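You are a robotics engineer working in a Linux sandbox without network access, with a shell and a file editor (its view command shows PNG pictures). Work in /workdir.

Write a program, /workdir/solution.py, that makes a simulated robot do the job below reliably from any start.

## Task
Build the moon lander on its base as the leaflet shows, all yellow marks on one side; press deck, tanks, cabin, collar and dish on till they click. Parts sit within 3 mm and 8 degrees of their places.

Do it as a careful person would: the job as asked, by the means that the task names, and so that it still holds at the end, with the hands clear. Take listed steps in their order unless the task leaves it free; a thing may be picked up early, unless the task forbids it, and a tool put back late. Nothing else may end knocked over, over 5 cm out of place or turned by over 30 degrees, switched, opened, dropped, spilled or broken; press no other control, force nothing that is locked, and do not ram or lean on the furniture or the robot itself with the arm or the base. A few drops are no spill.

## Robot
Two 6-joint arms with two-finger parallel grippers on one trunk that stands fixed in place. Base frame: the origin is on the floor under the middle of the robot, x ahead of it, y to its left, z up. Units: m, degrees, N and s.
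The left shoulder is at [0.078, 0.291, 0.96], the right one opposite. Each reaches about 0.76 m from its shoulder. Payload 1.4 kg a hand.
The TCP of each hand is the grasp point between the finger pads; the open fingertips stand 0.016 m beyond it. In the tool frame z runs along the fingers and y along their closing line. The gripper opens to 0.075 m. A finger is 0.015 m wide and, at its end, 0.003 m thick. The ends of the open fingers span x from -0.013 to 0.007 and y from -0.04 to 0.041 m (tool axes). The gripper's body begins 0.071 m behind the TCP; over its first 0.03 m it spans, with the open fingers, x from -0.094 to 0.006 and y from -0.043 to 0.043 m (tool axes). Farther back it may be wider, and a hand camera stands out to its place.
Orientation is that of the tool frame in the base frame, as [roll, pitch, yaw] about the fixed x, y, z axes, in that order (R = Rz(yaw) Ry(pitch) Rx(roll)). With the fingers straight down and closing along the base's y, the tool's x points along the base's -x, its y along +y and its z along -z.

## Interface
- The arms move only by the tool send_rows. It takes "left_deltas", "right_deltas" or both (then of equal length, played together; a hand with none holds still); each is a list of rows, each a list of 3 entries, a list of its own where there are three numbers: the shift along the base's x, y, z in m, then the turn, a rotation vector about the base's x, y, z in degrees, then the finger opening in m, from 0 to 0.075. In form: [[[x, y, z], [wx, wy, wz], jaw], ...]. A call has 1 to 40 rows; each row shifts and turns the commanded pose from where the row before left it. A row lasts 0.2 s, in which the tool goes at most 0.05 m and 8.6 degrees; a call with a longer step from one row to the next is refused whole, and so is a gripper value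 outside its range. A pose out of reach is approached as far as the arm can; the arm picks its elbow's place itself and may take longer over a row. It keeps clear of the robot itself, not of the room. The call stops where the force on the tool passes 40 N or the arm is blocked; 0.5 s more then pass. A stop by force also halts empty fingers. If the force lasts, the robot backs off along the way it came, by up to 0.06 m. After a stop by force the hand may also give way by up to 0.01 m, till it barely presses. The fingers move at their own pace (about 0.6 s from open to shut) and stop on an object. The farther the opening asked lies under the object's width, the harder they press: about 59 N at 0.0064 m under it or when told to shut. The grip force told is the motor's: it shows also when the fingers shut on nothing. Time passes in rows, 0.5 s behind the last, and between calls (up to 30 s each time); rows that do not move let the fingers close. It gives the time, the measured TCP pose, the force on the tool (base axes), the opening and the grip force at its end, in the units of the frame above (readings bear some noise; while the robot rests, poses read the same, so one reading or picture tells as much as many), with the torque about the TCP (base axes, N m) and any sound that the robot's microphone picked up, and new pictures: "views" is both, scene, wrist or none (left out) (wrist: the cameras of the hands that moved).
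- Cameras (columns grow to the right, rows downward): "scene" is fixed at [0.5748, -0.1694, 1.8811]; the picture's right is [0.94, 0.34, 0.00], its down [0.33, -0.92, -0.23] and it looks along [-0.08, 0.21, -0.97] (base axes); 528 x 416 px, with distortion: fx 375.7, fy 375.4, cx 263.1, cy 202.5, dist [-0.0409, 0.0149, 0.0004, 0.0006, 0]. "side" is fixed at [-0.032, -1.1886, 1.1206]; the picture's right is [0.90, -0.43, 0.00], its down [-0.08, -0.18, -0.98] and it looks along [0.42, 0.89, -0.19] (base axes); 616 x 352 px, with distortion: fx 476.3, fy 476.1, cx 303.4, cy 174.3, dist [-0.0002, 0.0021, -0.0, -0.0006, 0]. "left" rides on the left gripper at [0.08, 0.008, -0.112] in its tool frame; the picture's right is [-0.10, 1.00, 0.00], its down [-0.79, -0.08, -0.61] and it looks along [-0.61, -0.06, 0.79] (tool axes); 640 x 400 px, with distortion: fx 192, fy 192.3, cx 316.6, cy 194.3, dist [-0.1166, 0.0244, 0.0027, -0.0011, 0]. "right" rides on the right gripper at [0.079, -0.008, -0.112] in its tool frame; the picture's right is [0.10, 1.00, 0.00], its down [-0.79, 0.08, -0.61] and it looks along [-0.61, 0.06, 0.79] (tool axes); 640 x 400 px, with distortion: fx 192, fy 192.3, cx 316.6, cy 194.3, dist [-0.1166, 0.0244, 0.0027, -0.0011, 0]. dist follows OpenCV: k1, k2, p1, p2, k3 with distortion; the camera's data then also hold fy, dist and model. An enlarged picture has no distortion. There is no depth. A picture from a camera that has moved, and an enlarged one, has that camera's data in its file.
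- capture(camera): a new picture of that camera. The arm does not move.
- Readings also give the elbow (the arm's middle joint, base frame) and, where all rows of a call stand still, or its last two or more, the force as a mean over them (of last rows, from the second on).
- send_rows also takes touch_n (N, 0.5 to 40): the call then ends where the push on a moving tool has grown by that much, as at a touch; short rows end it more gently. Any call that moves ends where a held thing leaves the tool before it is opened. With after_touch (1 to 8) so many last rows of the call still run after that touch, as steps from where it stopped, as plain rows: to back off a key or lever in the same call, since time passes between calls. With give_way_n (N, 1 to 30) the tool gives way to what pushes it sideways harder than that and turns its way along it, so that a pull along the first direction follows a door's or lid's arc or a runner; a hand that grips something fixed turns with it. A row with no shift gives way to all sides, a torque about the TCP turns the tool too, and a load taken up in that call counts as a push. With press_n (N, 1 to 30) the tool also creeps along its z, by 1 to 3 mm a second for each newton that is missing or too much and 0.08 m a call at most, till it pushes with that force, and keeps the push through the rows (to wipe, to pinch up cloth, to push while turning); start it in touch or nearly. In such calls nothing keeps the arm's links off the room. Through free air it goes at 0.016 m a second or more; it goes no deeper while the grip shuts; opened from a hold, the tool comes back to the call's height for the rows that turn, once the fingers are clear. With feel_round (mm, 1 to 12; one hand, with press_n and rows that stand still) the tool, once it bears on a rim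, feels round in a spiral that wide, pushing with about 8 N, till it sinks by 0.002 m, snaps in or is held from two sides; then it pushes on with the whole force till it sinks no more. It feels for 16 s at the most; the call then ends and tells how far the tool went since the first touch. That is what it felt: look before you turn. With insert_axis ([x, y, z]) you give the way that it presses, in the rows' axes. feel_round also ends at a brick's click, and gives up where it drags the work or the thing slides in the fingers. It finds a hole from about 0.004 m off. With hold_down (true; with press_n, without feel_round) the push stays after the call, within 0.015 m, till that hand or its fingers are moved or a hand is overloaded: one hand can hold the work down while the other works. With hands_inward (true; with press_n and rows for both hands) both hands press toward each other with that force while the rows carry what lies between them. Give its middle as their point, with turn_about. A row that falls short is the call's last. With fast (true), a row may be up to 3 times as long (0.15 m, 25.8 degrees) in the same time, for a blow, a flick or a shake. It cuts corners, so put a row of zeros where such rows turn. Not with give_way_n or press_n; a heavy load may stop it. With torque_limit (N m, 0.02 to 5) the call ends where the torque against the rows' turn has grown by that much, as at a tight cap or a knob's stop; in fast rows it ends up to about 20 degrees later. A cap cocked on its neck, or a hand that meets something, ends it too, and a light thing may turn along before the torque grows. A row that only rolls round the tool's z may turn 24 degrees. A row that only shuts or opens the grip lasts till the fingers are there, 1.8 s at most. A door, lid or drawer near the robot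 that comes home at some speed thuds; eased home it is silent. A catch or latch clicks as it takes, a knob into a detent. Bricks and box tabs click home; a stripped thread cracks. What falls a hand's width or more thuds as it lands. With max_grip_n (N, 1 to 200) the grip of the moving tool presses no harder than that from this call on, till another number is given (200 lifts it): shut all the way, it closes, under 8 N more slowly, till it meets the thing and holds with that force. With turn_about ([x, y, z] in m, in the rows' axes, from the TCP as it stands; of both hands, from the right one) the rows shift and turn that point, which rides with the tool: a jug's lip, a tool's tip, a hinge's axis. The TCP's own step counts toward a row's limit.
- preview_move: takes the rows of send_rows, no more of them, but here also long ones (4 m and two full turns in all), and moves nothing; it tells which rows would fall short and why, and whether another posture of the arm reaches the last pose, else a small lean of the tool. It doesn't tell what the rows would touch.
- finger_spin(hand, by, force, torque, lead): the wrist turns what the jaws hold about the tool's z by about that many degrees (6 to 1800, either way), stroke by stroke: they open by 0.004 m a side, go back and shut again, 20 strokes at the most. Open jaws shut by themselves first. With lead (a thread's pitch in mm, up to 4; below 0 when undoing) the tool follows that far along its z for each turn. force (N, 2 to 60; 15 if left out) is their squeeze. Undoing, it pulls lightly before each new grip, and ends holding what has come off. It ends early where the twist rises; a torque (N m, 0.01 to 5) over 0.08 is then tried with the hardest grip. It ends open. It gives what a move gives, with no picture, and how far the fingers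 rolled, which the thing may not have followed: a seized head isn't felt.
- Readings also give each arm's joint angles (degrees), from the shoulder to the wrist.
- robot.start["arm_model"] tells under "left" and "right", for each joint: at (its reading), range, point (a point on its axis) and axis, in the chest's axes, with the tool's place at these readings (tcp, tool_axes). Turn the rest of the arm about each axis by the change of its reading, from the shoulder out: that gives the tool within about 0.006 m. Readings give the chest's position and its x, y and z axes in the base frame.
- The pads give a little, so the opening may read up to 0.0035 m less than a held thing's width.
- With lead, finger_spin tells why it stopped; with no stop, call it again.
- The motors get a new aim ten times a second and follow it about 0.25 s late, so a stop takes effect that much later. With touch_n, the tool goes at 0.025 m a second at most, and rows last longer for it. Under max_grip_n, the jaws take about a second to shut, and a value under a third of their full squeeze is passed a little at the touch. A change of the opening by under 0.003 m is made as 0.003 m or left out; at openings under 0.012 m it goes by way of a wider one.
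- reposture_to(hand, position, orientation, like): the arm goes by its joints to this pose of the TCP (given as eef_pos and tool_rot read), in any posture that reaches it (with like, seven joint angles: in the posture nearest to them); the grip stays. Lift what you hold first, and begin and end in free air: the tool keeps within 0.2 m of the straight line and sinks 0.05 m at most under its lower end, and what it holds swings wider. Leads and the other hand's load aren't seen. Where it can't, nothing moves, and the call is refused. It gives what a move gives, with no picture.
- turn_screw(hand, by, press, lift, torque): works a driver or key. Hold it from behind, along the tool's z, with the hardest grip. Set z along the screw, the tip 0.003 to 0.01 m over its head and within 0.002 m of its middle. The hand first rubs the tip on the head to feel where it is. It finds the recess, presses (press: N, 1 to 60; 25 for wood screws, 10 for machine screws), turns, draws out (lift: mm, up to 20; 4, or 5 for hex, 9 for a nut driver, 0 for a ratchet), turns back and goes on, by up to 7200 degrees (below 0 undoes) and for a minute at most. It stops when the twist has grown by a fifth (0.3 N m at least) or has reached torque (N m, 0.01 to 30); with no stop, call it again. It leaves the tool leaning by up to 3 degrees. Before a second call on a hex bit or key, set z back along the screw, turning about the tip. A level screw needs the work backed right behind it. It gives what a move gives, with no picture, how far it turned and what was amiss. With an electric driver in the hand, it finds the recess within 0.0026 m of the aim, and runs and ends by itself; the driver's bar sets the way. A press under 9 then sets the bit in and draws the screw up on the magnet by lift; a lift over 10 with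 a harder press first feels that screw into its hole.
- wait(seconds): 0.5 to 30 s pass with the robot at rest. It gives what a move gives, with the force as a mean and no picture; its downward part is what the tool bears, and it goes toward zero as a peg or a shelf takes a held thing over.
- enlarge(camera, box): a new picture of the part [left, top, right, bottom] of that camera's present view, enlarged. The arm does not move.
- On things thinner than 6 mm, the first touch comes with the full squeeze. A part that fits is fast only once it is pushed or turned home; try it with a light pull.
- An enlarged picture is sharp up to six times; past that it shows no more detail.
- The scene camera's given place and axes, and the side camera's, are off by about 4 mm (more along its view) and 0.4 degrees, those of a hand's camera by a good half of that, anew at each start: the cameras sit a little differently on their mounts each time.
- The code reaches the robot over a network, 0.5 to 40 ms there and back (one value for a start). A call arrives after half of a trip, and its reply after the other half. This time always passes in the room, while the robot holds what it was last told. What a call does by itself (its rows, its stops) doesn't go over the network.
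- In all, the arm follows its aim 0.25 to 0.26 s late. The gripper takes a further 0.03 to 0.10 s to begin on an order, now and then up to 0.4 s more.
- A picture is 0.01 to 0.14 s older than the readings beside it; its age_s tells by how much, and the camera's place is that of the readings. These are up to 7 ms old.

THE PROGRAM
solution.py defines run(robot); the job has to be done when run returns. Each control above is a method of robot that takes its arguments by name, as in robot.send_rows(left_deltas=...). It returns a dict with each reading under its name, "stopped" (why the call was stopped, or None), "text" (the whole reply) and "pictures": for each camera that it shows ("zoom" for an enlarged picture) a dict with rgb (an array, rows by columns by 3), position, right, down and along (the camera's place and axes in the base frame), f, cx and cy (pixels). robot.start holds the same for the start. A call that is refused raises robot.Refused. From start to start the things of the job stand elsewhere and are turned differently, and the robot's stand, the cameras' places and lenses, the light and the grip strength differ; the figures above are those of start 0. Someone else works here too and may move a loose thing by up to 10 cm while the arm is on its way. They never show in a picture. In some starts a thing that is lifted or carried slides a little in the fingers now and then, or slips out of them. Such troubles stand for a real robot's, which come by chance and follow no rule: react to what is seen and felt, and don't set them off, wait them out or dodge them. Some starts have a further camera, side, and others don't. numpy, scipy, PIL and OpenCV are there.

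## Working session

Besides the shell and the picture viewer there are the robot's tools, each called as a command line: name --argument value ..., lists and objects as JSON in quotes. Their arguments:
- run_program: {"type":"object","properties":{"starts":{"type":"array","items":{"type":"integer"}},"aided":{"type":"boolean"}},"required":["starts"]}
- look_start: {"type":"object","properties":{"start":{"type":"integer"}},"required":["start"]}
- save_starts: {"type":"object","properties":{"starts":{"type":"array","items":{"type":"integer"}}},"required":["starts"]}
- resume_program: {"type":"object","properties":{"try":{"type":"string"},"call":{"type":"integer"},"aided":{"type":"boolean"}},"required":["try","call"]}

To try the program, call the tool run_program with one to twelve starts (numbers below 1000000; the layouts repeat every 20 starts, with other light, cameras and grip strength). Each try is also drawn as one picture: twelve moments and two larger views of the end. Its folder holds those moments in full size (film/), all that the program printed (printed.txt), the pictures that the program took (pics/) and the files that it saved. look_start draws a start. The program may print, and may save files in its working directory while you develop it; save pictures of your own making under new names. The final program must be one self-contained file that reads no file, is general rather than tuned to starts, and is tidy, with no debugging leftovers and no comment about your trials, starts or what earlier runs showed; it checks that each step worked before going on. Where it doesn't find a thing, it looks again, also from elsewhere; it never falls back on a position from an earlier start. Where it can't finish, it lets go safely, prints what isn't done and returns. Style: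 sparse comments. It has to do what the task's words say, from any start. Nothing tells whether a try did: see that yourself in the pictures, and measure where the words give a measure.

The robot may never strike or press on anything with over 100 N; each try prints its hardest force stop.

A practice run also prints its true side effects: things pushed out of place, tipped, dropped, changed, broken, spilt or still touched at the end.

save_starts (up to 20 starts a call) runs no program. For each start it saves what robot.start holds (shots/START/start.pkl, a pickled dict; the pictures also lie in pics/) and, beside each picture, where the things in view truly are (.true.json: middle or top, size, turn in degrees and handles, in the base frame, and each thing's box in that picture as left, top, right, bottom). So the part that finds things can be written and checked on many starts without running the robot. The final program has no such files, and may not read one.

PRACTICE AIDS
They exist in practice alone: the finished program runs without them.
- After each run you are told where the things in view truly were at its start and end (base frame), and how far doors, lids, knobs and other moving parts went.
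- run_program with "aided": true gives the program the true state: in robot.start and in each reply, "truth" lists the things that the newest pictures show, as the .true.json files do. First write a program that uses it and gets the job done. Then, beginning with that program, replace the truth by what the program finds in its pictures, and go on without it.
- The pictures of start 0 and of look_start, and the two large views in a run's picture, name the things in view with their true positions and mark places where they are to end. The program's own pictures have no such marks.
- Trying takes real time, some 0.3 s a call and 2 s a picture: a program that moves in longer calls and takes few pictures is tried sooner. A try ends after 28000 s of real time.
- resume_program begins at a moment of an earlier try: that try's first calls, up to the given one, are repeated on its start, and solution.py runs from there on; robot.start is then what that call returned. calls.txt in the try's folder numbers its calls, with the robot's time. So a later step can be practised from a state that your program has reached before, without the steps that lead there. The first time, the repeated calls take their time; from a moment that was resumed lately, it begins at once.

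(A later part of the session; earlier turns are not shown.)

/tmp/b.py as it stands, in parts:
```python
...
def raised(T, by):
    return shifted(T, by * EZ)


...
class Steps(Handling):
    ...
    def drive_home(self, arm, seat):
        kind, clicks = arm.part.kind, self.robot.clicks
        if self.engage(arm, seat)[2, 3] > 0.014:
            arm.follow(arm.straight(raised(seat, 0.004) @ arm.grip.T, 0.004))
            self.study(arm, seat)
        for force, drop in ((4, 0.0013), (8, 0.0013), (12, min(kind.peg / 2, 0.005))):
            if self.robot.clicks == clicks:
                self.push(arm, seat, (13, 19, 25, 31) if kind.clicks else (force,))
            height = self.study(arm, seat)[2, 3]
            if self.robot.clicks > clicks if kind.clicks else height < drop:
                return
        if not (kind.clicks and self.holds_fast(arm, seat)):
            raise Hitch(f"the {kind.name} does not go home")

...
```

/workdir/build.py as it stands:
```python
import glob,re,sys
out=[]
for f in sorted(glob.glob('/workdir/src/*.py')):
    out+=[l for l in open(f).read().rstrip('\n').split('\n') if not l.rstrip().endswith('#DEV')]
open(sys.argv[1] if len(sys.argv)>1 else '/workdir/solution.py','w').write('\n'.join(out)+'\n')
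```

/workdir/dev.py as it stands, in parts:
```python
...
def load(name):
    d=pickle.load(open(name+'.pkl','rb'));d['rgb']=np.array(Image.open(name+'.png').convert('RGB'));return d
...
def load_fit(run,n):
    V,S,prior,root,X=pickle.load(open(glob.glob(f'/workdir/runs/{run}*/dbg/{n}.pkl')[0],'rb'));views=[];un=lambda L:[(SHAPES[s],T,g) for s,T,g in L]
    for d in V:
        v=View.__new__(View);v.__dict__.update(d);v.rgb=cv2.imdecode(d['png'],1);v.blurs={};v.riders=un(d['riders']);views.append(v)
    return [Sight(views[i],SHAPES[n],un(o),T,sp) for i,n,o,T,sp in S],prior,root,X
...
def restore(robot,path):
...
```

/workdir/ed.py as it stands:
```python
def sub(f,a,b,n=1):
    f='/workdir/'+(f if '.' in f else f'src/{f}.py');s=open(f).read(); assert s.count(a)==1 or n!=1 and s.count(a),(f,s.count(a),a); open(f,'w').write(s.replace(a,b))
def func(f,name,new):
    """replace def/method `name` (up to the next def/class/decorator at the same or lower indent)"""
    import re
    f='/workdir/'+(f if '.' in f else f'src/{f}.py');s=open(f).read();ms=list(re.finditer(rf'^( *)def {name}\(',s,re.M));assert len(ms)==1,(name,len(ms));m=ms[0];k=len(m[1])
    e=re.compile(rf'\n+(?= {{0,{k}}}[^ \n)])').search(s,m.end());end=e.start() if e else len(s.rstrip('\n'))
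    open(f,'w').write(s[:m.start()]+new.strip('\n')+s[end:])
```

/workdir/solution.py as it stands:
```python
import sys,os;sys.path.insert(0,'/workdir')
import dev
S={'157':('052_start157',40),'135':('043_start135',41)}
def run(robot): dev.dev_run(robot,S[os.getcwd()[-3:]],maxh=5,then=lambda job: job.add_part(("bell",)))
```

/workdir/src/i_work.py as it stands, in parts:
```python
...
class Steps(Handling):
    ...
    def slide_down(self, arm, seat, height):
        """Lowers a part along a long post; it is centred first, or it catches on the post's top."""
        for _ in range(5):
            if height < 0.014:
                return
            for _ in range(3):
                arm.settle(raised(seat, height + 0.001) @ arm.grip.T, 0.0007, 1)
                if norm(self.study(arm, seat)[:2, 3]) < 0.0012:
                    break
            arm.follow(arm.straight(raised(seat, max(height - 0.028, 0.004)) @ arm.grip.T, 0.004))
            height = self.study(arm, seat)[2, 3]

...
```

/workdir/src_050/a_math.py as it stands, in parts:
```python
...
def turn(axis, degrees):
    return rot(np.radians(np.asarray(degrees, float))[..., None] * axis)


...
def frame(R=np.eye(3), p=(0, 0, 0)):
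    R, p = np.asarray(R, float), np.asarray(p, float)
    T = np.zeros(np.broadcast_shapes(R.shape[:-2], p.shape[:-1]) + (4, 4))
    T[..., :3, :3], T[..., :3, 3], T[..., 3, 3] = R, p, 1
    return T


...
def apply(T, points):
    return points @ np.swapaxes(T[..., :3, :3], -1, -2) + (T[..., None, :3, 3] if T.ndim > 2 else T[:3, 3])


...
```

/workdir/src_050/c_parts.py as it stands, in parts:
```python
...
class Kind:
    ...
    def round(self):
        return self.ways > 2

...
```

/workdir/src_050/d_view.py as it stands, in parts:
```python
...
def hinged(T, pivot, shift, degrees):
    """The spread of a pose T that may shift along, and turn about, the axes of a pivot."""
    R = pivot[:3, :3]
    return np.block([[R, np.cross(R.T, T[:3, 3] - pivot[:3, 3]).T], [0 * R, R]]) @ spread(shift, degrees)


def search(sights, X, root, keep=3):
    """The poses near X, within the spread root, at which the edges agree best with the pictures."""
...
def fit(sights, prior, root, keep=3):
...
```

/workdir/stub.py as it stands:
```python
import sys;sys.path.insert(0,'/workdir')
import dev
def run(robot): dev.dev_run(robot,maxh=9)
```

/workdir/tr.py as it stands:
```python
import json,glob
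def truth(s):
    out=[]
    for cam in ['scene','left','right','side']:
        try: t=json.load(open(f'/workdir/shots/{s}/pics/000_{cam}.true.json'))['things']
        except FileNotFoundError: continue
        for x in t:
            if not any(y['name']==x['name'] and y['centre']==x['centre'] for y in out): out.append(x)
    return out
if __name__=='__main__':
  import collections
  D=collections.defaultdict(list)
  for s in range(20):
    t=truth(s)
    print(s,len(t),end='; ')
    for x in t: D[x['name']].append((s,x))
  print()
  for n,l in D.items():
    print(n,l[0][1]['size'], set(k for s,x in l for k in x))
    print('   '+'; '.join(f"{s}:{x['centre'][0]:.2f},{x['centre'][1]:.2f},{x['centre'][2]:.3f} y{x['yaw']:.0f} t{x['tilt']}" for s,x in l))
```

resume_program --try "052_start157" --call 40

```text
start 157: the program ran to its end; ended at 135 s after 80 calls; force stops 0; side effects: none; picture: runs/053_start157/film.png
truly, at the start (base frame, m): engine bell middle [0.315, 0.145, 0.766], turned -90.0 degrees; landing leg middle [0.481, -0.333, 0.758], turned 163.0 degrees; landing leg middle [0.46, -0.255, 0.758], turned 17.0 degrees; landing leg middle [0.342, -0.208, 0.758], turned 132.0 degrees; landing leg middle [0.323, -0.293, 0.758], turned 61.0 degrees; solar wing middle [0.269, 0.018, 0.756], turned 76.0 degrees; solar wing middle [0.279, -0.104, 0.756], turned -129.0 degrees; moon rover middle [0.436, -0.197, 0.758], turned 119.0 degrees; descent deck middle [0.485, 0.195, 0.774], turned -90.0 degrees; orange lander tank middle [0.475, 0.474, 0.754], turned 114.0 degrees; orange lander tank middle [0.314, 0.255, 0.763], turned 26.0 degrees; white lander tank middle [0.371, 0.328, 0.763], turned 5.0 degrees; white lander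 tank middle [0.322, 0.209, 0.763], turned 4.0 degrees; crew cabin middle [0.507, 0.39, 0.772], turned 24.0 degrees; docking collar middle [0.364, -0.41, 0.756], turned 150.0 degrees; dish antenna middle [0.495, -0.427, 0.755], turned -159.0 degrees
truly, at the end (base frame, m): engine bell middle [0.45, 0.001, 0.79], turned -72.0 degrees; landing leg middle [0.481, -0.333, 0.758], turned 163.0 degrees; landing leg middle [0.46, -0.255, 0.758], turned 17.0 degrees; landing leg middle [0.342, -0.208, 0.758], turned 132.0 degrees; landing leg middle [0.323, -0.293, 0.758], turned 61.0 degrees; solar wing middle [0.269, 0.018, 0.756], turned 76.0 degrees; solar wing middle [0.279, -0.104, 0.756], turned -129.0 degrees; moon rover middle [0.436, -0.197, 0.758], turned 119.0 degrees; descent deck middle [0.485, 0.195, 0.774], turned -90.0 degrees; orange lander tank middle [0.475, 0.474, 0.754], turned 114.0 degrees; orange lander tank middle [0.314, 0.255, 0.763], turned 26.0 degrees; white lander tank middle [0.371, 0.328, 0.763], turned 5.0 degrees; white lander tank middle [0.322, 0.209, 0.763], turned 4.0 degrees; crew cabin middle [0.507, 0.39, 0.772], turned 24.0 degrees; docking collar middle [0.364, -0.41, 0.756], turned 150.0 degrees; dish antenna middle [0.495, -0.427, 0.755], turned -159.0 degrees
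['rover', 'deck', 'leg', 'leg', 'leg', 'leg', 'white tank', 'white tank', 'orange tank', 'orange tank', 'cabin', 'wing', 'wing', 'collar', 'dish']
```

```bash
cd /workdir && grep -v "fit#\|route\|follow" runs/053_start157/out.txt | grep -A22 "NOTE sunk" | cut -c1-120
```

```text
  98.3   NOTE sunk 0 along -2.9 across -0.8 above -5.6 slide 0.06
  98.3   settle [ 1.5 -1.2  1. ] [-1.2 -1.5  1.7]
 100.7   settle [1.1 0.2 1.5] [ 0.  -0.6 -0.1]
 100.7   STUDY [-1.41 -0.56 42.84] [-0.1  0.6 -0. ] F [ 2.7 -2.1 -0.3] grip [-3.5 -0.3 40.8]
 100.7   settle [1.2 0.2 2.3] [-0.  -0.6  0. ]
 103.4   settle [ 0.1 -1.5  2.4] [-0.  -0.6 -0.2]
 103.4   STUDY [-0.49  2.53 42.75] [-0.1  0.7  0.4] F [ 3.4 -2.8  0.1] grip [-3.5 -0.3 40.7]
 103.4   settle [-0.5 -2.5  2.4] [-0.1 -0.7 -0.4]
 105.9   settle [ 0.5 -0.4 -0.3] [ 0.1 -0.4 -0. ]
 105.9   play 0.05 0.06
 105.9   STUDY [-0.94 -0.6  45.36] [-0.3  0.4 -0.8] F [ 2.2 -2.4  1. ] grip [-3.5 -0.4 40.7]
 109.8   STUDY [ 0.25  0.65 18.06] [-0.  -0.2 -0.4] F [-3.1  1.9 -0.2] grip [-3.6 -0.3 40.8]
 109.8   settle [-0.3 -0.6  1. ] [0.1 0.2 0.4]
 112.4   settle [-0.3 -0.6  0.3] [0.1 0.2 0.4]
 112.4   STUDY [ 0.2   0.69 18.02] [-0.  -0.2 -0.6] F [ 0.  -1.3  0. ] grip [-3.6 -0.3 40.8]
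 115.5   STUDY [-0.23  0.41  4.48] [-0.2 -0.   0.6] F [-2.4  2.5 -0.8] grip [-3.6 -0.3 40.7]
 118.2   pushed 4 F [-3.4  2.8  3.7]
 119.0   STUDY [-0.48  0.37 -0.12] [0.1 0.2 0.9] F [-3.7  4.2  2. ] grip [-3.4 -0.2 40.7]
 124.6   CHECK bell 0.44 1163 [0.6 0.2] [-0.  -0.2  0.1]
 135.4 cpu 13 real 178 MB 158
```

```bash
cd /workdir && python - <<'E'
from ed import *
sub('i_work',"or it catches on the post's top.","or it catches where the post widens.")
sub('i_work',"raised(seat, max(height - 0.028, 0.004))","raised(seat, 0.004)")
E
cp stub.py solution.py; python build.py /tmp/b.py && python lint.py /tmp/b.py | tail -2; cp -r src src_054
```

```text
long []
lines 2652
```

run_program --starts '[159,160,161,163,164,165,166]'

```text
start 159: the program ran to its end; ended at 1154 s after 873 calls; force stops 0; side effects: none; picture: runs/054_start159/film.png
truly, at the start (base frame, m): engine bell middle [0.365, 0.045, 0.766], turned -90.0 degrees; landing leg middle [0.565, -0.298, 0.783], turned -180.0 degrees; landing leg middle [0.565, -0.346, 0.783], turned -180.0 degrees; landing leg middle [0.565, -0.394, 0.783], turned -180.0 degrees; landing leg middle [0.557, -0.5, 0.754], turned -5.0 degrees; solar wing middle [0.333, -0.282, 0.756], turned -103.0 degrees; solar wing middle [0.47, -0.279, 0.756], turned -73.0 degrees; moon rover middle [0.427, -0.397, 0.758], turned -163.0 degrees; descent deck middle [0.535, 0.095, 0.774], turned -90.0 degrees; orange lander tank middle [0.626, 0.223, 0.763], turned 105.0 degrees; orange lander tank middle [0.289, 0.094, 0.752], turned 89.0 degrees; white lander tank middle [0.317, 0.25, 0.763], turned -169.0 degrees; white lander tank middle [0.406, 0.13, 0.763], turned 13.0 degrees; crew cabin middle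 [0.39, 0.358, 0.763], turned -140.0 degrees; docking collar middle [0.379, -0.424, 0.759], turned 89.0 degrees; dish antenna middle [0.463, -0.474, 0.761], turned 44.0 degrees
truly, at the end (base frame, m): engine bell middle [0.5, -0.101, 0.79], turned 147.0 degrees; landing leg middle [0.551, -0.151, 0.799], turned -46.0 degrees; landing leg middle [0.449, -0.05, 0.799], turned 137.0 degrees; landing leg middle [0.45, -0.15, 0.799], turned -135.0 degrees; landing leg middle [0.551, -0.049, 0.799], turned 46.0 degrees; solar wing middle [0.5, -0.177, 0.86], turned -90.0 degrees; solar wing middle [0.501, -0.023, 0.86], turned 90.0 degrees; moon rover middle [0.423, -0.1, 0.774], turned -90.0 degrees; descent deck middle [0.501, -0.1, 0.833], turned -90.0 degrees; orange lander tank middle [0.501, -0.06, 0.833], turned 54.0 degrees; orange lander tank middle [0.5, -0.14, 0.833], turned -114.0 degrees; white lander tank middle [0.461, -0.1, 0.833], turned 113.0 degrees; white lander tank middle [0.541, -0.1, 0.833], turned 10.0 degrees; crew cabin middle [0.501, -0.1, 0.873], turned -90.0 degrees; docking collar middle [0.501, -0.1, 0.9], turned 27.0 degrees; dish antenna middle [0.501, -0.1, 0.916], turned 129.0 degrees
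The lander is built.

start 160: the program ran to its end; ended at 1346 s after 983 calls; force stops 0; side effects: none; picture: runs/054_start160/film.png
truly, at the start (base frame, m): engine bell middle [0.404, 0.196, 0.766], turned -93.0 degrees; landing leg middle [0.406, -0.183, 0.758], turned 109.0 degrees; landing leg middle [0.596, -0.08, 0.758], turned 4.0 degrees; landing leg middle [0.573, -0.314, 0.754], turned 19.0 degrees; landing leg middle [0.573, -0.2, 0.758], turned -42.0 degrees; solar wing middle [0.502, -0.077, 0.756], turned -11.0 degrees; solar wing middle [0.391, 0.036, 0.756], turned -84.0 degrees; moon rover middle [0.508, -0.267, 0.758], turned -28.0 degrees; descent deck middle [0.62, 0.285, 0.774], turned -4.0 degrees; orange lander tank middle [0.702, 0.469, 0.753], turned -83.0 degrees; orange lander tank middle [0.393, 0.283, 0.763], turned 44.0 degrees; white lander tank middle [0.408, 0.472, 0.763], turned 117.0 degrees; white lander tank middle [0.409, 0.375, 0.763], turned 52.0 degrees; crew cabin middle [0.541, 0.458, 0.772], turned -169.0 degrees; docking collar middle [0.444, -0.288, 0.759], turned 121.0 degrees; dish antenna middle [0.503, -0.203, 0.761], turned 28.0 degrees
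truly, at the end (base frame, m): engine bell middle [0.55, 0.1, 0.79], turned -129.0 degrees; landing leg middle [0.499, 0.05, 0.799], turned -136.0 degrees; landing leg middle [0.601, 0.151, 0.799], turned 46.0 degrees; landing leg middle [0.601, 0.049, 0.799], turned -45.0 degrees; landing leg middle [0.5, 0.151, 0.799], turned 134.0 degrees; solar wing middle [0.55, 0.023, 0.86], turned -90.0 degrees; solar wing middle [0.55, 0.177, 0.86], turned 90.0 degrees; moon rover middle [0.473, 0.1, 0.774], turned -90.0 degrees; descent deck middle [0.55, 0.1, 0.833], turned -90.0 degrees; orange lander tank middle [0.55, 0.06, 0.833], turned 156.0 degrees; orange lander tank middle [0.55, 0.14, 0.833], turned -24.0 degrees; white lander tank middle [0.51, 0.1, 0.833], turned 122.0 degrees; white lander tank middle [0.59, 0.1, 0.833], turned 62.0 degrees; crew cabin middle [0.55, 0.1, 0.873], turned -90.0 degrees; docking collar middle [0.55, 0.1, 0.9], turned 130.0 degrees; dish antenna middle [0.55, 0.1, 0.916], turned 28.0 degrees
The lander is built.

start 161: the program ran to its end; ended at 1347 s after 975 calls; force stops 0; side effects: none; picture: runs/054_start161/film.png
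truly, at the start (base frame, m): engine bell middle [0.347, 0.05, 0.766], turned 9.0 degrees; landing leg middle [0.555, -0.252, 0.758], turned -144.0 degrees; landing leg middle [0.582, -0.46, 0.754], turned 174.0 degrees; landing leg middle [0.415, -0.346, 0.758], turned 31.0 degrees; landing leg middle [0.353, -0.305, 0.758], turned -69.0 degrees; solar wing middle [0.441, -0.212, 0.756], turned -138.0 degrees; solar wing middle [0.337, -0.225, 0.756], turned -112.0 degrees; moon rover middle [0.348, -0.405, 0.758], turned -57.0 degrees; descent deck middle [0.535, 0.145, 0.774], turned -90.0 degrees; orange lander tank middle [0.491, 0.388, 0.754], turned 39.0 degrees; orange lander tank middle [0.32, 0.207, 0.763], turned -66.0 degrees; white lander tank middle [0.556, 0.266, 0.763], turned -86.0 degrees; white lander tank middle [0.41, 0.213, 0.763], turned -176.0 degrees; crew cabin middle [0.58, 0.376, 0.77], turned -105.0 degrees; docking collar middle [0.48, -0.458, 0.756], turned 68.0 degrees; dish antenna middle [0.52, -0.301, 0.761], turned 4.0 degrees
truly, at the end (base frame, m): engine bell middle [0.5, -0.05, 0.79], turned -75.0 degrees; landing leg middle [0.449, -0.101, 0.799], turned -137.0 degrees; landing leg middle [0.551, -0.102, 0.799], turned -46.0 degrees; landing leg middle [0.551, 0.001, 0.799], turned 46.0 degrees; landing leg middle [0.45, 0.0, 0.799], turned 135.0 degrees; solar wing middle [0.501, 0.027, 0.86], turned 90.0 degrees; solar wing middle [0.5, -0.127, 0.86], turned -90.0 degrees; moon rover middle [0.424, -0.05, 0.774], turned -91.0 degrees; descent deck middle [0.501, -0.05, 0.833], turned -90.0 degrees; orange lander tank middle [0.501, -0.01, 0.833], turned -70.0 degrees; orange lander tank middle [0.501, -0.09, 0.833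], turned -69.0 degrees; white lander tank middle [0.541, -0.05, 0.833], turned -82.0 degrees; white lander tank middle [0.461, -0.05, 0.833], turned -79.0 degrees; crew cabin middle [0.501, -0.05, 0.873], turned -90.0 degrees; docking collar middle [0.501, -0.05, 0.9], turned -104.0 degrees; dish antenna middle [0.501, -0.05, 0.916], turned 27.0 degrees
Trying again: the leg is not where it was
The lander is built.

start 163: the program ran to its end; ended at 1479 s after 1061 calls; force stops 0; side effects: none; picture: runs/054_start163/film.png
truly, at the start (base frame, m): engine bell middle [0.426, 0.064, 0.766], turned -177.0 degrees; landing leg middle [0.457, -0.243, 0.758], turned 101.0 degrees; landing leg middle [0.642, -0.258, 0.758], turned 177.0 degrees; landing leg middle [0.574, -0.39, 0.754], turned -173.0 degrees; landing leg middle [0.609, -0.346, 0.758], turned 87.0 degrees; solar wing middle [0.532, -0.173, 0.756], turned -99.0 degrees; solar wing middle [0.435, -0.113, 0.756], turned 179.0 degrees; moon rover middle [0.637, -0.311, 0.758], turned -12.0 degrees; descent deck middle [0.65, 0.184, 0.774], turned -2.0 degrees; orange lander tank middle [0.559, 0.293, 0.763], turned 29.0 degrees; orange lander tank middle [0.519, 0.193, 0.763], turned -178.0 degrees; white lander tank middle [0.525, 0.343, 0.763], turned 32.0 degrees; white lander tank middle [0.427, 0.207, 0.763], turned -179.0 degrees; crew cabin middle [0.621, 0.423, 0.768], turned -162.0 degrees; docking collar middle [0.514, -0.3, 0.759], turned -1.0 degrees; dish antenna middle [0.458, -0.374, 0.761], turned 14.0 degrees
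truly, at the end (base frame, m): engine bell middle [0.6, 0.0, 0.79], turned -123.0 degrees; landing leg middle [0.651, 0.051, 0.799], turned 46.0 degrees; landing leg middle [0.55, 0.051, 0.799], turned 135.0 degrees; landing leg middle [0.652, -0.05, 0.799], turned -44.0 degrees; landing leg middle [0.55, -0.051, 0.799], turned -136.0 degrees; solar wing middle [0.601, 0.077, 0.86], turned 90.0 degrees; solar wing middle [0.601, -0.077, 0.86], turned -90.0 degrees; moon rover middle [0.524, 0.0, 0.774], turned 90.0 degrees; descent deck middle [0.601, 0.0, 0.833], turned -90.0 degrees; orange lander tank middle [0.601, -0.04, 0.833], turned 104.0 degrees; orange lander tank middle [0.601, 0.04, 0.833], turned 168.0 degrees; white lander tank middle [0.561, 0.0, 0.833], turned 22.0 degrees; white lander tank middle [0.641, 0.0, 0.833], turned 104.0 degrees; crew cabin middle [0.601, 0.0, 0.873], turned -90.0 degrees; docking collar middle [0.601, 0.0, 0.9], turned -23.0 degrees; dish antenna middle [0.601, 0.0, 0.916], turned 85.0 degrees
Trying again: the deck is not where it was
Trying again: the left arm was stopped
The lander is built.

start 164: the program ran to its end; ended at 1445 s after 1061 calls; force stops 0; side effects: none; picture: runs/054_start164/film.png
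truly, at the start (base frame, m): engine bell middle [0.505, 0.28, 0.766], turned 10.0 degrees; landing leg middle [0.513, -0.113, 0.758], turned -107.0 degrees; landing leg middle [0.665, -0.146, 0.783], turned -180.0 degrees; landing leg middle [0.457, -0.082, 0.758], turned -127.0 degrees; landing leg middle [0.577, -0.308, 0.754], turned 19.0 degrees; solar wing middle [0.422, -0.004, 0.756], turned -105.0 degrees; solar wing middle [0.427, 0.126, 0.756], turned 145.0 degrees; moon rover middle [0.471, -0.24, 0.758], turned 53.0 degrees; descent deck middle [0.653, 0.312, 0.774], turned 12.0 degrees; orange lander tank middle [0.383, 0.473, 0.753], turned 88.0 degrees; orange lander tank middle [0.387, 0.296, 0.753], turned 90.0 degrees; white lander tank middle [0.477, 0.596, 0.754], turned 80.0 degrees; white lander tank middle [0.512, 0.347, 0.763], turned 175.0 degrees; crew cabin middle [0.67, 0.506, 0.772], turned 53.0 degrees; docking collar middle [0.565, -0.217, 0.759], turned 7.0 degrees; dish antenna middle [0.494, -0.324, 0.755], turned -157.0 degrees
truly, at the end (base frame, m): engine bell middle [0.601, 0.101, 0.79], turned -9.0 degrees; landing leg middle [0.55, 0.151, 0.799], turned 136.0 degrees; landing leg middle [0.549, 0.05, 0.799], turned -137.0 degrees; landing leg middle [0.651, 0.151, 0.799], turned 46.0 degrees; landing leg middle [0.652, 0.049, 0.799], turned -46.0 degrees; solar wing middle [0.601, 0.177, 0.86], turned 90.0 degrees; solar wing middle [0.601, 0.023, 0.86], turned -90.0 degrees; moon rover middle [0.524, 0.1, 0.774], turned 90.0 degrees; descent deck middle [0.601, 0.1, 0.833], turned -90.0 degrees; orange lander tank middle [0.601, 0.14, 0.833], turned 162.0 degrees; orange lander tank middle [0.601, 0.06, 0.833],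 turned 4.0 degrees; white lander tank middle [0.641, 0.1, 0.833], turned 3.0 degrees; white lander tank middle [0.561, 0.1, 0.833], turned 159.0 degrees; crew cabin middle [0.601, 0.1, 0.873], turned -90.0 degrees; docking collar middle [0.601, 0.1, 0.9], turned -35.0 degrees; dish antenna middle [0.601, 0.1, 0.916], turned 3.0 degrees
Trying again: the white tank is not where it was
The lander is built.

start 165: the program ran to its end; ended at 1518 s after 1127 calls; force stops 0; side effects: none; picture: runs/054_start165/film.png
truly, at the start (base frame, m): engine bell middle [0.465, 0.095, 0.766], turned -90.0 degrees; landing leg middle [0.482, -0.396, 0.758], turned -22.0 degrees; landing leg middle [0.611, -0.269, 0.758], turned 40.0 degrees; landing leg middle [0.543, -0.229, 0.758], turned -124.0 degrees; landing leg middle [0.625, -0.44, 0.754], turned 0.0 degrees; solar wing middle [0.434, -0.055, 0.756], turned 110.0 degrees; solar wing middle [0.456, -0.206, 0.756], turned -94.0 degrees; moon rover middle [0.457, -0.35, 0.758], turned -55.0 degrees; descent deck middle [0.635, 0.145, 0.774], turned -90.0 degrees; orange lander tank middle [0.672, 0.286, 0.763], turned 121.0 degrees; orange lander tank middle [0.542, 0.199, 0.763], turned 47.0 degrees; white lander tank middle [0.47, 0.447, 0.754], turned -161.0 degrees; white lander tank middle [0.436, 0.151, 0.763], turned 151.0 degrees; crew cabin middle [0.605, 0.389, 0.763], turned -153.0 degrees; docking collar middle [0.597, -0.336, 0.759], turned 125.0 degrees; dish antenna middle [0.58, -0.395, 0.761], turned -90.0 degrees
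truly, at the end (base frame, m): engine bell middle [0.601, -0.05, 0.79], turned -66.0 degrees; landing leg middle [0.651, 0.001, 0.799], turned 46.0 degrees; landing leg middle [0.55, -0.1, 0.799], turned -138.0 degrees; landing leg middle [0.55, 0.001, 0.799], turned 134.0 degrees; landing leg middle [0.652, -0.101, 0.799], turned -45.0 degrees; solar wing middle [0.601, 0.027, 0.86], turned 90.0 degrees; solar wing middle [0.6, -0.127, 0.86], turned -90.0 degrees; moon rover middle [0.524, -0.05, 0.774], turned -90.0 degrees; descent deck middle [0.601, -0.05, 0.833], turned -90.0 degrees; orange lander tank middle [0.601, -0.09, 0.833], turned 43.0 degrees; orange lander tank middle [0.601, -0.01, 0.833], turned 11.0 degrees; white lander tank middle [0.641, -0.05, 0.833], turned -174.0 degrees; white lander tank middle [0.561, -0.05, 0.833], turned 101.0 degrees; crew cabin middle [0.601, -0.05, 0.873], turned -90.0 degrees; docking collar middle [0.601, -0.05, 0.9], turned 170.0 degrees; dish antenna middle [0.601, -0.05, 0.916], turned -70.0 degrees
The lander is built.

start 166: the program ran to its end; ended at 2077 s after 1968 calls; force stops 1, the hardest at 40 N; side effects: none; picture: runs/054_start166/film.png
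truly, at the start (base frame, m): engine bell middle [0.45, 0.062, 0.766], turned 53.0 degrees; landing leg middle [0.527, -0.484, 0.758], turned -87.0 degrees; landing leg middle [0.615, -0.346, 0.783], turned -180.0 degrees; landing leg middle [0.406, -0.361, 0.758], turned 102.0 degrees; landing leg middle [0.601, -0.458, 0.758], turned 16.0 degrees; solar wing middle [0.503, -0.283, 0.756], turned 63.0 degrees; solar wing middle [0.391, -0.249, 0.756], turned 176.0 degrees; moon rover middle [0.466, -0.492, 0.758], turned -134.0 degrees; descent deck middle [0.585, 0.095, 0.774], turned -90.0 degrees; orange lander tank middle [0.417, 0.335, 0.754], turned 11.0 degrees; orange lander tank middle [0.344, 0.066, 0.752], turned -98.0 degrees; white lander tank middle [0.363, 0.247, 0.763], turned -28.0 degrees; white lander tank middle [0.332, 0.002, 0.752], turned 93.0 degrees; crew cabin middle [0.591, 0.234, 0.772], turned -33.0 degrees; docking collar middle [0.489, -0.412, 0.759], turned 174.0 degrees; dish antenna middle [0.408, -0.472, 0.761], turned 166.0 degrees
truly, at the end (base frame, m): engine bell middle [0.552, -0.097, 0.79], turned 61.0 degrees; landing leg middle [0.603, -0.046, 0.799], turned 46.0 degrees; landing leg middle [0.501, -0.147, 0.799], turned -135.0 degrees; landing leg middle [0.603, -0.148, 0.799], turned -44.0 degrees; landing leg middle [0.502, -0.046, 0.799], turned 135.0 degrees; solar wing middle [0.503, -0.282, 0.756], turned 64.0 degrees; solar wing middle [0.392, -0.249, 0.756], turned 176.0 degrees; moon rover middle [0.475, -0.097, 0.774], turned -90.0 degrees; descent deck middle [0.553, -0.097, 0.833], turned -90.0 degrees; orange lander tank middle [0.553, -0.057, 0.833], turned -101.0 degrees; orange lander tank middle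 [0.378, -0.146, 0.761], turned -169.0 degrees; white lander tank middle [0.513, -0.097, 0.833], turned -106.0 degrees; white lander tank middle [0.332, 0.002, 0.752], turned 93.0 degrees; crew cabin middle [0.592, 0.235, 0.772], turned -33.0 degrees; docking collar middle [0.49, -0.411, 0.759], turned 174.0 degrees; dish antenna middle [0.409, -0.471, 0.761], turned 166.0 degrees
Trying again: the right arm was stopped
Trying again: the orange tank does not find its peg
Trying again: the orange tank does not find its peg
Trying again: the orange tank does not find its peg
Trying again: the orange tank does not find its peg
Trying again: the orange tank does not find its peg
Trying again: the orange tank does not find its peg
Trying again: the fingers missed the orange tank
```

```bash
cd /workdir; grep "==\|HITCH\|NOTE\|REPLY\|closed" runs/054_start166/out.txt | awk '$1>600 && $1<1130' | cut -c1-175 | head -70
```

```text
 613.4   closed on 19.4 of 20.2
 625.4 == leg fit right 0.4 q [18. 54. 56. 46. 97. 16.] grip [-4. -4. 22.] [ 0.3  0.3 -0.9] [-0.7  0.7 -0. ] call 488
 654.0   NOTE sunk 0 along -0.6 across 0.1 above -3.2 slide 0.23
 669.5 == white tank pick right 0.5 q [ 59.  67.  56.  17.  77. -16.] grip [-7.  0. 21.] [ 0.6  0.  -0.8] [0. 1. 0.] call 524
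 686.4   closed on 24.9 of 26.1
 688.1 == white tank fit right 0.1 q [ 29.  30. 104.   6. 107.  23.] grip [-7. -0. 21.] [ 0.6  0.  -0.8] [-0.  1.  0.] call 537
 706.6   NOTE sunk 0 along -0.4 across 0.2 above -6.7 slide 0.42
 711.3   REPLY send_rows None ['heard: snap']
 723.5 == orange tank pick left 1.0 q [  5.  31. 142. -31. 118.  32.] grip [-8.  0. 19.] [ 0.8  0.  -0.6] [0. 1. 0.] call 560
 743.3   closed on 24.9 of 26.1
 745.0 == orange tank fit left 1.1 q [ 27.  63.  51.  33.  53. -34.] grip [-9.  0. 18.] [ 0.8 -0.  -0.7] [0. 1. 0.] call 573
 776.3   NOTE sunk 0 along -1.1 across -0.3 above 1.2 slide 0.49
 779.8   NOTE sunk 1 along -0.0 across -0.6 above -7.2 slide 0.49
 784.5   REPLY send_rows None ['heard: snap']
 789.6   NOTE withdraw [20. 15. 14.] [3.2 3.3 3.2]
 796.3 == orange tank pick left 8.9 q [ 45.  30. 126.   3. 113.  36.] grip [-8.  0.  3.] [0.9 0.  0.5] [0. 1. 0.] call 618
 815.4   closed on 24.9 of 26.1
 817.1 == orange tank hand over right 6.9 q [ 28.   1. 117.  10.  53.  27.] grip [-0. -5. 30.] [ 0.   0.4 -0.9] [-1.  0.  0.] call 629
 843.2   closed on 24.9 of 26.1
 852.8 == orange tank fit right 0.0 q [ 16.  51.  57.  58.  73. -57.] grip [ 0. -6. 31.] [-0.   0.3 -0.9] [-1. -0.  0.] call 651
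 883.9   NOTE sunk 0 along 1.1 across -0.1 above 3.1 slide 0.1
 886.5   NOTE sunk 1 along 1.1 across -0.1 above 3.1 slide 0.1
 889.0   NOTE sunk 2 along 1.1 across -0.1 above 3.1 slide 0.1
 891.6   NOTE sunk 3 along 1.1 across -0.1 above 3.1 slide 0.1
 903.1   NOTE sunk 0 along -0.6 across 0.4 above 3.0 slide 0.1
 905.7   NOTE sunk 1 along -0.5 across 0.4 above 3.0 slide 0.1
 908.3   NOTE sunk 2 along -0.5 across 0.4 above 3.0 slide 0.1
 910.8   NOTE sunk 3 along -0.6 across 0.4 above 3.0 slide 0.1
 932.4   NOTE sunk 0 along 0.7 across 0.1 above 3.0 slide 0.1
 935.1   NOTE sunk 1 along 0.7 across 0.1 above 3.0 slide 0.1
 937.7   NOTE sunk 2 along 0.7 across 0.1 above 3.0 slide 0.1
 940.3   NOTE sunk 3 along 0.7 across 0.1 above 3.0 slide 0.1
 954.0   NOTE sunk 0 along -0.2 across -0.3 above 3.0 slide 0.1
 956.6   NOTE sunk 1 along -0.2 across -0.2 above 3.0 slide 0.1
 959.4   NOTE sunk 2 along -0.2 across -0.2 above 3.0 slide 0.1
 962.1   NOTE sunk 3 along -0.2 across -0.2 above 3.0 slide 0.1
 970.5   REPLY send_rows stopped in row 3 (right hand): the force on the tool passed its limit at 40 N (the readings are from after the stop); the commanded pose is now the me
 971.2 HITCH send < follow < align < engage < drive_home < fit < advance < <lambda> < persist the right arm was stopped
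 979.2 == orange tank fit right 1.3 q [ 16.  48.  67.  46.  72. -42.] grip [ 0. -6. 29.] [-0.   0.4 -0.9] [-1. -0.  0.] call 797
 997.0   NOTE sunk 0 along 0.9 across -0.5 above 3.0 slide 0.16
 999.6   NOTE sunk 1 along 0.9 across -0.5 above 3.0 slide 0.16
1002.2   NOTE sunk 2 along 1.0 across -0.5 above 3.0 slide 0.16
1004.8   NOTE sunk 3 along 1.0 across -0.4 above 3.0 slide 0.16
1037.8   NOTE sunk 0 along -1.5 across 3.2 above 2.9 slide 0.16
1051.5   NOTE sunk 0 along 1.8 across 1.2 above 3.1 slide 0.16
1054.1   NOTE sunk 1 along 2.0 across 1.3 above 3.0 slide 0.16
1056.7   NOTE sunk 2 along 2.0 across 1.3 above 3.0 slide 0.16
1059.2   NOTE sunk 3 along 2.1 across 1.3 above 3.0 slide 0.16
1080.6   NOTE sunk 0 along -0.4 across 0.2 above 3.5 slide 0.16
1083.1   NOTE sunk 1 along -0.1 across 0.1 above 3.7 slide 0.16
1085.7   NOTE sunk 2 along 3.9 across -0.4 above 2.8 slide 0.16
1103.4   NOTE sunk 0 along 6.9 across 1.0 above 2.8 slide 0.16
```

```bash
cd /workdir && grep "found.*tank\|survey" runs/054_start166/out.txt | cut -c1-160 | head; grep "fit#.*orange tank" runs/054_start166/out.txt | awk '$1>722 && $1<887' | cut -c1-140; sed -n '/^def tank_shape/,/^def /p' src/c_models.py; sed -n '/^def reversed_marks/,/^def /p' src/d_view.py; python - <<'E'
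import sys;sys.path.insert(0,'/workdir')
from dev import *
from tr import truth
for t in truth(6):
    if 'tank' in t['name']: print(t['name'],t['centre'],t['yaw'],t['tilt'])
for r in ('054_start166','050_start146','026_start126'):
    w=restore(None,min(glob.glob(f'/workdir/runs/{r}/dbg/state*.pkl'),key=lambda f:int(f.split('state')[-1][:-4]))).world
    print(r,[(p.kind.name[0],p.T[:3,2].round(2)) for p in w.parts if 'tank' in p.kind.name and p.T[2,2]<.5])
E
```

```text
   6.4   found orange tank 1.59 [0.72 0.86 0.  ] [-0.24 -0.32  0.12 -0.16 -0.3  -0.46 -0.15 -0.3   0.85 -0.44 -0.32  0.81 -0.1 ] [1.59]
   6.4   found orange tank 1.37 [0.7  0.75 0.08] [-0.24 -0.32  0.12 -0.16 -0.3  -0.46 -0.15 -0.3  -0.44 -0.32  0.81 -0.1 ] [1.37]
   6.4   found white tank 1.52 [0.69 0.83 0.  ] [-0.2  -0.27  0.51  0.01  0.3  -0.3   0.32  0.28 -0.26  0.6   0.92] [0.55, 1.16, 1.52]
   6.4   found white tank 1.16 [0.68 0.47 0.  ] [-0.2  -0.27  0.51  0.01  0.3  -0.3   0.32  0.28 -0.26  0.6   0.35] [0.55, 0.04, 1.16, 0.47]
   6.4 NOTE survey 16 loose []
 734.4   fit#300 orange tank obj score 0.74 n 208 strain 2.6 [-0.3  1.  -0.1] [-0.3  1.4  2.5]
 738.5   fit#301 orange tank obj score 0.75 n 188 strain 2.4 [-0.4 -1.6  0.7] [-0.2 -0.3 -1.6]
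 745.0   fit#302 orange tank obj score 0.86 n 133 strain 0.3 [-0.1  0.  -0.1] [-0.1 -0.2  1.2]
 759.0   fit#307 orange tank+orange tank obj score 0.82 n 172 strain 0.2 [-0.2  0.5  0.1] [-0.2  0.1 -0.4]
 761.5   fit#310 orange tank+orange tank obj score 0.77 n 195 strain 0.1 [-0.1  0.3  0. ] [0.1 0.1 0.8]
 763.5   fit#313 orange tank+orange tank obj score 0.80 n 186 strain 0.0 [ 0. -0.  0.] [ 0.1 -0.1 -0.3]
 765.5   fit#316 orange tank+orange tank obj score 0.60 n 193 strain 0.1 [ 0.  -0.5 -0.1] [ 0.1  0.1 -0.4]
 767.4   fit#319 orange tank+orange tank obj score 0.82 n 185 strain 0.3 [0.1 0.4 0.1] [-0.1  0.  -1. ]
 769.4   fit#322 orange tank+orange tank obj score 0.80 n 196 strain 0.1 [-0.1 -0.  -0. ] [-0.  -0.   0.6]
 771.3   fit#325 orange tank+orange tank obj score 0.79 n 192 strain 0.1 [-0.  0. -0.] [0.  0.  0.7]
 773.3   fit#328 orange tank+orange tank obj score 0.79 n 188 strain 0.0 [-0.  -0.1 -0. ] [-0.1  0.  -0.5]
 776.3   fit#331 orange tank+orange tank obj score 0.77 n 191 strain 0.0 [0.  0.1 0. ] [-0.1 -0.  -0.2]
 779.8   fit#334 orange tank+orange tank obj score 0.75 n 195 strain 0.5 [0.3 0.7 0.2] [-0.3 -0.5  0.6]
 785.8   fit#338 orange tank+orange tank obj score 0.75 n 158 strain 0.2 [ 0.1 -0.2  0.1] [-0.2 -0.7 -0.8]
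 807.9   fit#340 orange tank obj score 0.52 n 314 strain 1.4 [ 1.  -1.4 -1.7] [-0.7 -3.7  1.8]
 812.3   fit#341 orange tank obj score 0.47 n 324 strain 1.3 [-0.7 -1.2  1.2] [0.7 0.3 0.1]
 812.3   fit#342 orange tank obj score 0.47 n 323 strain 0.2 [-0.7 -1.2  1.2] [1.2 0.3 0.2]
 817.1   fit#343 orange tank obj score 0.47 n 258 strain 0.3 [-0.7  0.   0.4] [-0.4 -0.1  0.1]
 817.1   fit#344 orange tank obj score 0.48 n 256 strain 0.1 [-0.6 -0.   0.4] [-1.  -0.   0.2]
 822.5   fit#345 orange tank obj score 0.42 n 257 strain 0.1 [-0.2 -0.  -0.2] [0.1 0.5 0.1]
 822.5   fit#346 orange tank obj score 0.42 n 256 strain 0.0 [-0.2 -0.1 -0.2] [-0.   0.8 -0. ]
 828.4   fit#347 orange tank obj score 0.83 n 83 strain 3.2 [-6.4 -0.4  6.2] [2.2 1.2 0.9]
 830.5   fit#348 orange tank obj score 0.70 n 131 strain 1.0 [ 0.6 -1.1  0.4] [ 0.5 -0.4 -0.2]
 838.7   fit#349 orange tank obj score 0.66 n 124 strain 1.0 [-0.2  0.8 -0.5] [-0.1 -0.   0.3]
 852.8   fit#350 orange tank obj score 0.67 n 165 strain 1.6 [2.2 1.  0.5] [ 0.6 -1.8 -2.5]
 866.1   fit#355 orange tank+orange tank obj score 0.79 n 242 strain 0.1 [ 0.1 -0.3 -0. ] [-0.8 -0.2 -0.6]
 869.1   fit#358 orange tank+orange tank obj score 0.70 n 245 strain 0.0 [-0.1  0.   0.1] [ 0.4 -0.1 -0.3]
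 871.0   fit#361 orange tank+orange tank obj score 0.61 n 249 strain 0.4 [-0.1 -0.6  0.6] [0.1 0.3 0. ]
 873.0   fit#364 orange tank+orange tank obj score 0.74 n 240 strain 0.4 [ 0.1  0.7 -0.6] [-0.  -0.2 -0.3]
 875.0   fit#367 orange tank+orange tank obj score 0.74 n 250 strain 0.0 [ 0.  -0.  -0.1] [-0.2 -0.1 -0.2]
 876.9   fit#370 orange tank+orange tank obj score 0.75 n 244 strain 0.0 [-0.  -0.1  0.1] [ 0.2  0.1 -0.2]
 878.9   fit#373 orange tank+orange tank obj score 0.74 n 243 strain 0.0 [-0.   0.2 -0.2] [-0.  -0.1 -0.2]
 880.9   fit#376 orange tank+orange tank obj score 0.76 n 245 strain 0.1 [-0.  -0.2  0.2] [ 0.   0.1 -0.4]
 883.9   fit#379 orange tank+orange tank obj score 0.75 n 242 strain 0.0 [ 0. -0.  0.] [-0.3 -0.   0.4]
 886.5   fit#382 orange tank+orange tank obj score 0.75 n 242 strain 0.0 [ 0.   0.  -0.1] [0.  0.  0.1]
def tank_shape(colour):
    s = Shape()
    s.lathe(colour, (10.9, 0), (12.75, 2.5), (13.08, 3.3), (13.08, 20.5), (12.57, 22), (10.74, 25), (7.77, 27), (3, 28))
    s.band("chrome", 13.08, 10.8, 13.9)
    s.mark(ring(4.3, 0), -EZ)
    return s.finish()


def collar_shape():
def reversed_marks(sights, T):
    """Whether the marks of a shape that is otherwise alike on both sides show it turned half round."""
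    this, other = (refine(sights, X, X, spread(0.3, 0.3), (2,)) for X in (T, T @ HALF_TURN))
    return other.support > this.support + 5
orange lander tank [0.417, 0.335, 0.754] 11.0 0
orange lander tank [0.344, 0.066, 0.752] -98.0 95
white lander tank [0.363, 0.247, 0.763] -28.0 0
white lander tank [0.332, 0.002, 0.752] 93.0 95
054_start166 [('o', array([ 0.99, -0.09,  0.07])), ('w', array([-1.  , -0.02, -0.05]))]
050_start146 [('o', array([-0.98,  0.11, -0.14])), ('w', array([-1.  , -0.02, -0.05]))]
026_start126 [('o', array([-0.99,  0.09, -0.05])), ('w', array([-1.  , -0.02, -0.05]))]
```

```bash
cd /workdir && sed -n '/^class Fit/,$p' src/d_view.py | grep -v "#DEV" | head -90; cat > fl.py <<'E'
from dev import *
F=frame(turn(EX,180),(0,0,.026))
rows=[]
for f in sorted(glob.glob('runs/0[2-5]*/out.txt'))[int(sys.argv[1])::2]:
    run=f.split('/')[1];cur=None
    for l in open(f):
        m=re.search(r'== (.*?) (pick|hand over|fit|set down) (left|right)',l)
        if m: cur=m.group(2) if 'tank' in m.group(1) else None;k=0;tl=None
        m=re.search(r'fit#(\d+) \w+ tank.* obj',l)
        if m and cur and l[:6]!=tl:
            k+=1;tl=l[:6]
            if cur=='fit' and k>1 or not os.path.exists(f'runs/{run}/dbg/{m.group(1)}.pkl'): continue
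            S,prior,root,X=load_fit(run,int(m.group(1)))
            if cur=='pick' and k==1: lying=X[2,2]<.6
            if not lying and hash(run)%4: continue
            a,b=(fit(S,T,hinged(T,frame(p=apply(T,S[0].shape.centre)),1.5,3),1) for T in (X,X@F))
            rows.append((run[:3]=='054' and run[-3:]=='166' and 800<float(l[:6])<1900,cur,k,lying,a.score,b.score,a.support,b.support,run,l[:6]))
pickle.dump(rows,open(f'/tmp/fl{sys.argv[1]}.pkl','wb'))
E
sed -i 's/^rows=\[\]/rows=[];lying=False/' fl.py; python fl.py 0 & python fl.py 1; wait; cat > fl2.py <<'E'
import pickle,collections,numpy as np
R=pickle.load(open('/tmp/fl0.pkl','rb'))+pickle.load(open('/tmp/fl1.pkl','rb'));D=collections.defaultdict(list)
for r in R: D[r[:4]].append(r[4:8])
for k in sorted(D):
    v=np.array(D[k]);print([str(x) for x in k],len(v),'dscore',np.percentile(v[:,1]-v[:,0],[0,50,90,100]).round(2),'ratio',np.percentile(v[:,3]/v[:,2],[0,50,90,100]).round(2))
E
python fl2.py
```

```text
class Fit:
    T: np.ndarray
    score: float
    count: int
    cov: np.ndarray
    strain: float

    @property
    def support(self):
        """Grows with the edges that are found, and shrinks with those that are missing."""
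        return self.count * (self.score - 0.3)


def refine(sights, X, prior, root, reaches=(6, 3, 2)):
    """Moves X till the edges lie on those of the pictures; root spans what may differ from the prior pose."""
    back = np.linalg.pinv(root)
    H = np.eye(root.shape[1])
    for reach in reaches:
        matches = [s.matches(X, reach) for s in sights]
        for _ in range(4):
            z = back @ between(prior, X)
            H, g = np.eye(len(z)), z.copy()
            for s, m in zip(sights, matches):
                r, J = s.residual(m, X)
                J, w = J @ root, m.weight * soft(r, 0.6 * reach) * 0.5
                H, g = H + (J.T * w) @ J, g + (J.T * w) @ r
            X = nudged(prior, root @ (z - np.linalg.solve(H, g)))
    good = sum((m.weight * soft(s.residual(m, X)[0], 2.0)).sum() for s, m in zip(sights, matches))
    count = sum(m.expected for m in matches)
    z = back @ between(prior, X)
    return Fit(X, good / max(count, 30), count, root @ np.linalg.inv(H) @ root.T, float(z @ z))


def fit(sights, prior, root, keep=3):
    fits = [refine(sights, X, prior, root) for X in search(sights, prior, root, keep)]
    best = max(fits, key=lambda f: f.score - 0.002 * f.strain)
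    for s in sights:
        s.place(best.T)
    return best


def seek(sights, prior, root):
    """A fit that looks farther afield where the first one is not convincing."""
    found = fit(sights, prior, root)
    if found.score < 0.5:
        found = max(found, fit(sights, prior, 2.5 * root), key=lambda f: f.score - 0.03 * (f is not found))
    return found


def reversed_marks(sights, T):
    """Whether the marks of a shape that is otherwise alike on both sides show it turned half round."""
    this, other = (refine(sights, X, X, spread(0.3, 0.3), (2,)) for X in (T, T @ HALF_TURN))
    return other.support > this.support + 5
['False', 'fit', '1', 'False'] 53 dscore [-0.29 -0.23 -0.14 -0.11] ratio [0.06 0.64 0.81 0.91]
['False', 'fit', '1', 'True'] 15 dscore [-0.47 -0.24 -0.17 -0.17] ratio [0.09 0.68 0.73 0.74]
['False', 'hand over', '1', 'True'] 12 dscore [-0.37 -0.11  0.1   0.14] ratio [0.29 0.43 1.26 1.69]
['False', 'hand over', '2', 'True'] 12 dscore [-0.38 -0.23 -0.07  0.24] ratio [0.35 0.61 1.26 2.3 ]
['False', 'hand over', '3', 'True'] 12 dscore [-0.37 -0.26 -0.03  0.27] ratio [0.12 0.54 1.74 2.13]
['False', 'hand over', '4', 'True'] 12 dscore [-0.36 -0.24 -0.03  0.22] ratio [0.22 0.52 1.64 2.05]
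['False', 'hand over', '5', 'True'] 13 dscore [-0.45 -0.32  0.13  0.15] ratio [-0.42  0.61  1.29  2.27]
['False', 'hand over', '6', 'True'] 1 dscore [-0.04 -0.04 -0.04 -0.04] ratio [1.14 1.14 1.14 1.14]
['False', 'hand over', '7', 'True'] 1 dscore [-0.04 -0.04 -0.04 -0.04] ratio [1.22 1.22 1.22 1.22]
['False', 'hand over', '8', 'True'] 1 dscore [-0.24 -0.24 -0.24 -0.24] ratio [0.3 0.3 0.3 0.3]
['False', 'hand over', '9', 'True'] 1 dscore [-0.02 -0.02 -0.02 -0.02] ratio [1.16 1.16 1.16 1.16]
['False', 'hand over', '10', 'True'] 1 dscore [-0.11 -0.11 -0.11 -0.11] ratio [0.54 0.54 0.54 0.54]
['False', 'hand over', '11', 'True'] 1 dscore [-0.01 -0.01 -0.01 -0.01] ratio [1.67 1.67 1.67 1.67]
['False', 'pick', '1', 'False'] 53 dscore [-0.3  -0.27 -0.21 -0.17] ratio [0.14 0.59 0.67 0.71]
['False', 'pick', '1', 'True'] 18 dscore [-0.31 -0.28  0.    0.07] ratio [0.43 0.58 0.84 0.88]
['False', 'pick', '2', 'False'] 53 dscore [-0.4  -0.25 -0.18  0.01] ratio [-0.75  0.48  0.65  1.22]
['False', 'pick', '2', 'True'] 17 dscore [-0.43 -0.26 -0.06  0.09] ratio [0.27 0.47 0.61 0.9 ]
['False', 'pick', '3', 'False'] 52 dscore [-0.41 -0.31 -0.24 -0.21] ratio [-0.77  0.41  0.57  0.76]
['False', 'pick', '3', 'True'] 17 dscore [-0.52 -0.31 -0.01  0.16] ratio [0.13 0.42 0.7  0.93]
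['False', 'set down', '1', 'False'] 2 dscore [-0.34 -0.31 -0.3  -0.29] ratio [-0.36 -0.25 -0.16 -0.14]
['False', 'set down', '1', 'True'] 2 dscore [-0.5  -0.49 -0.48 -0.47] ratio [0.23 0.26 0.29 0.3 ]
['True', 'fit', '1', 'True'] 7 dscore [-0.03  0.19  0.22  0.22] ratio [1.18 1.79 1.88 1.89]
['True', 'hand over', '1', 'True'] 2 dscore [0.26 0.29 0.31 0.32] ratio [1.73 1.97 2.16 2.2 ]
['True', 'hand over', '2', 'True'] 2 dscore [0.01 0.14 0.25 0.27] ratio [1.87 2.29 2.63 2.71]
['True', 'hand over', '3', 'True'] 2 dscore [0.05 0.21 0.34 0.37] ratio [1.89 2.62 3.21 3.36]
['True', 'hand over', '4', 'True'] 2 dscore [0.04 0.19 0.31 0.34] ratio [1.83 2.42 2.89 3.01]
['True', 'hand over', '5', 'True'] 1 dscore [-0.02 -0.02 -0.02 -0.02] ratio [1.39 1.39 1.39 1.39]
['True', 'pick', '1', 'True'] 1 dscore [0.19 0.19 0.19 0.19] ratio [1.32 1.32 1.32 1.32]
['True', 'pick', '2', 'True'] 1 dscore [0.22 0.22 0.22 0.22] ratio [1.5 1.5 1.5 1.5]
['True', 'pick', '3', 'True'] 1 dscore [0.31 0.31 0.31 0.31] ratio [1.51 1.51 1.51 1.51]
```

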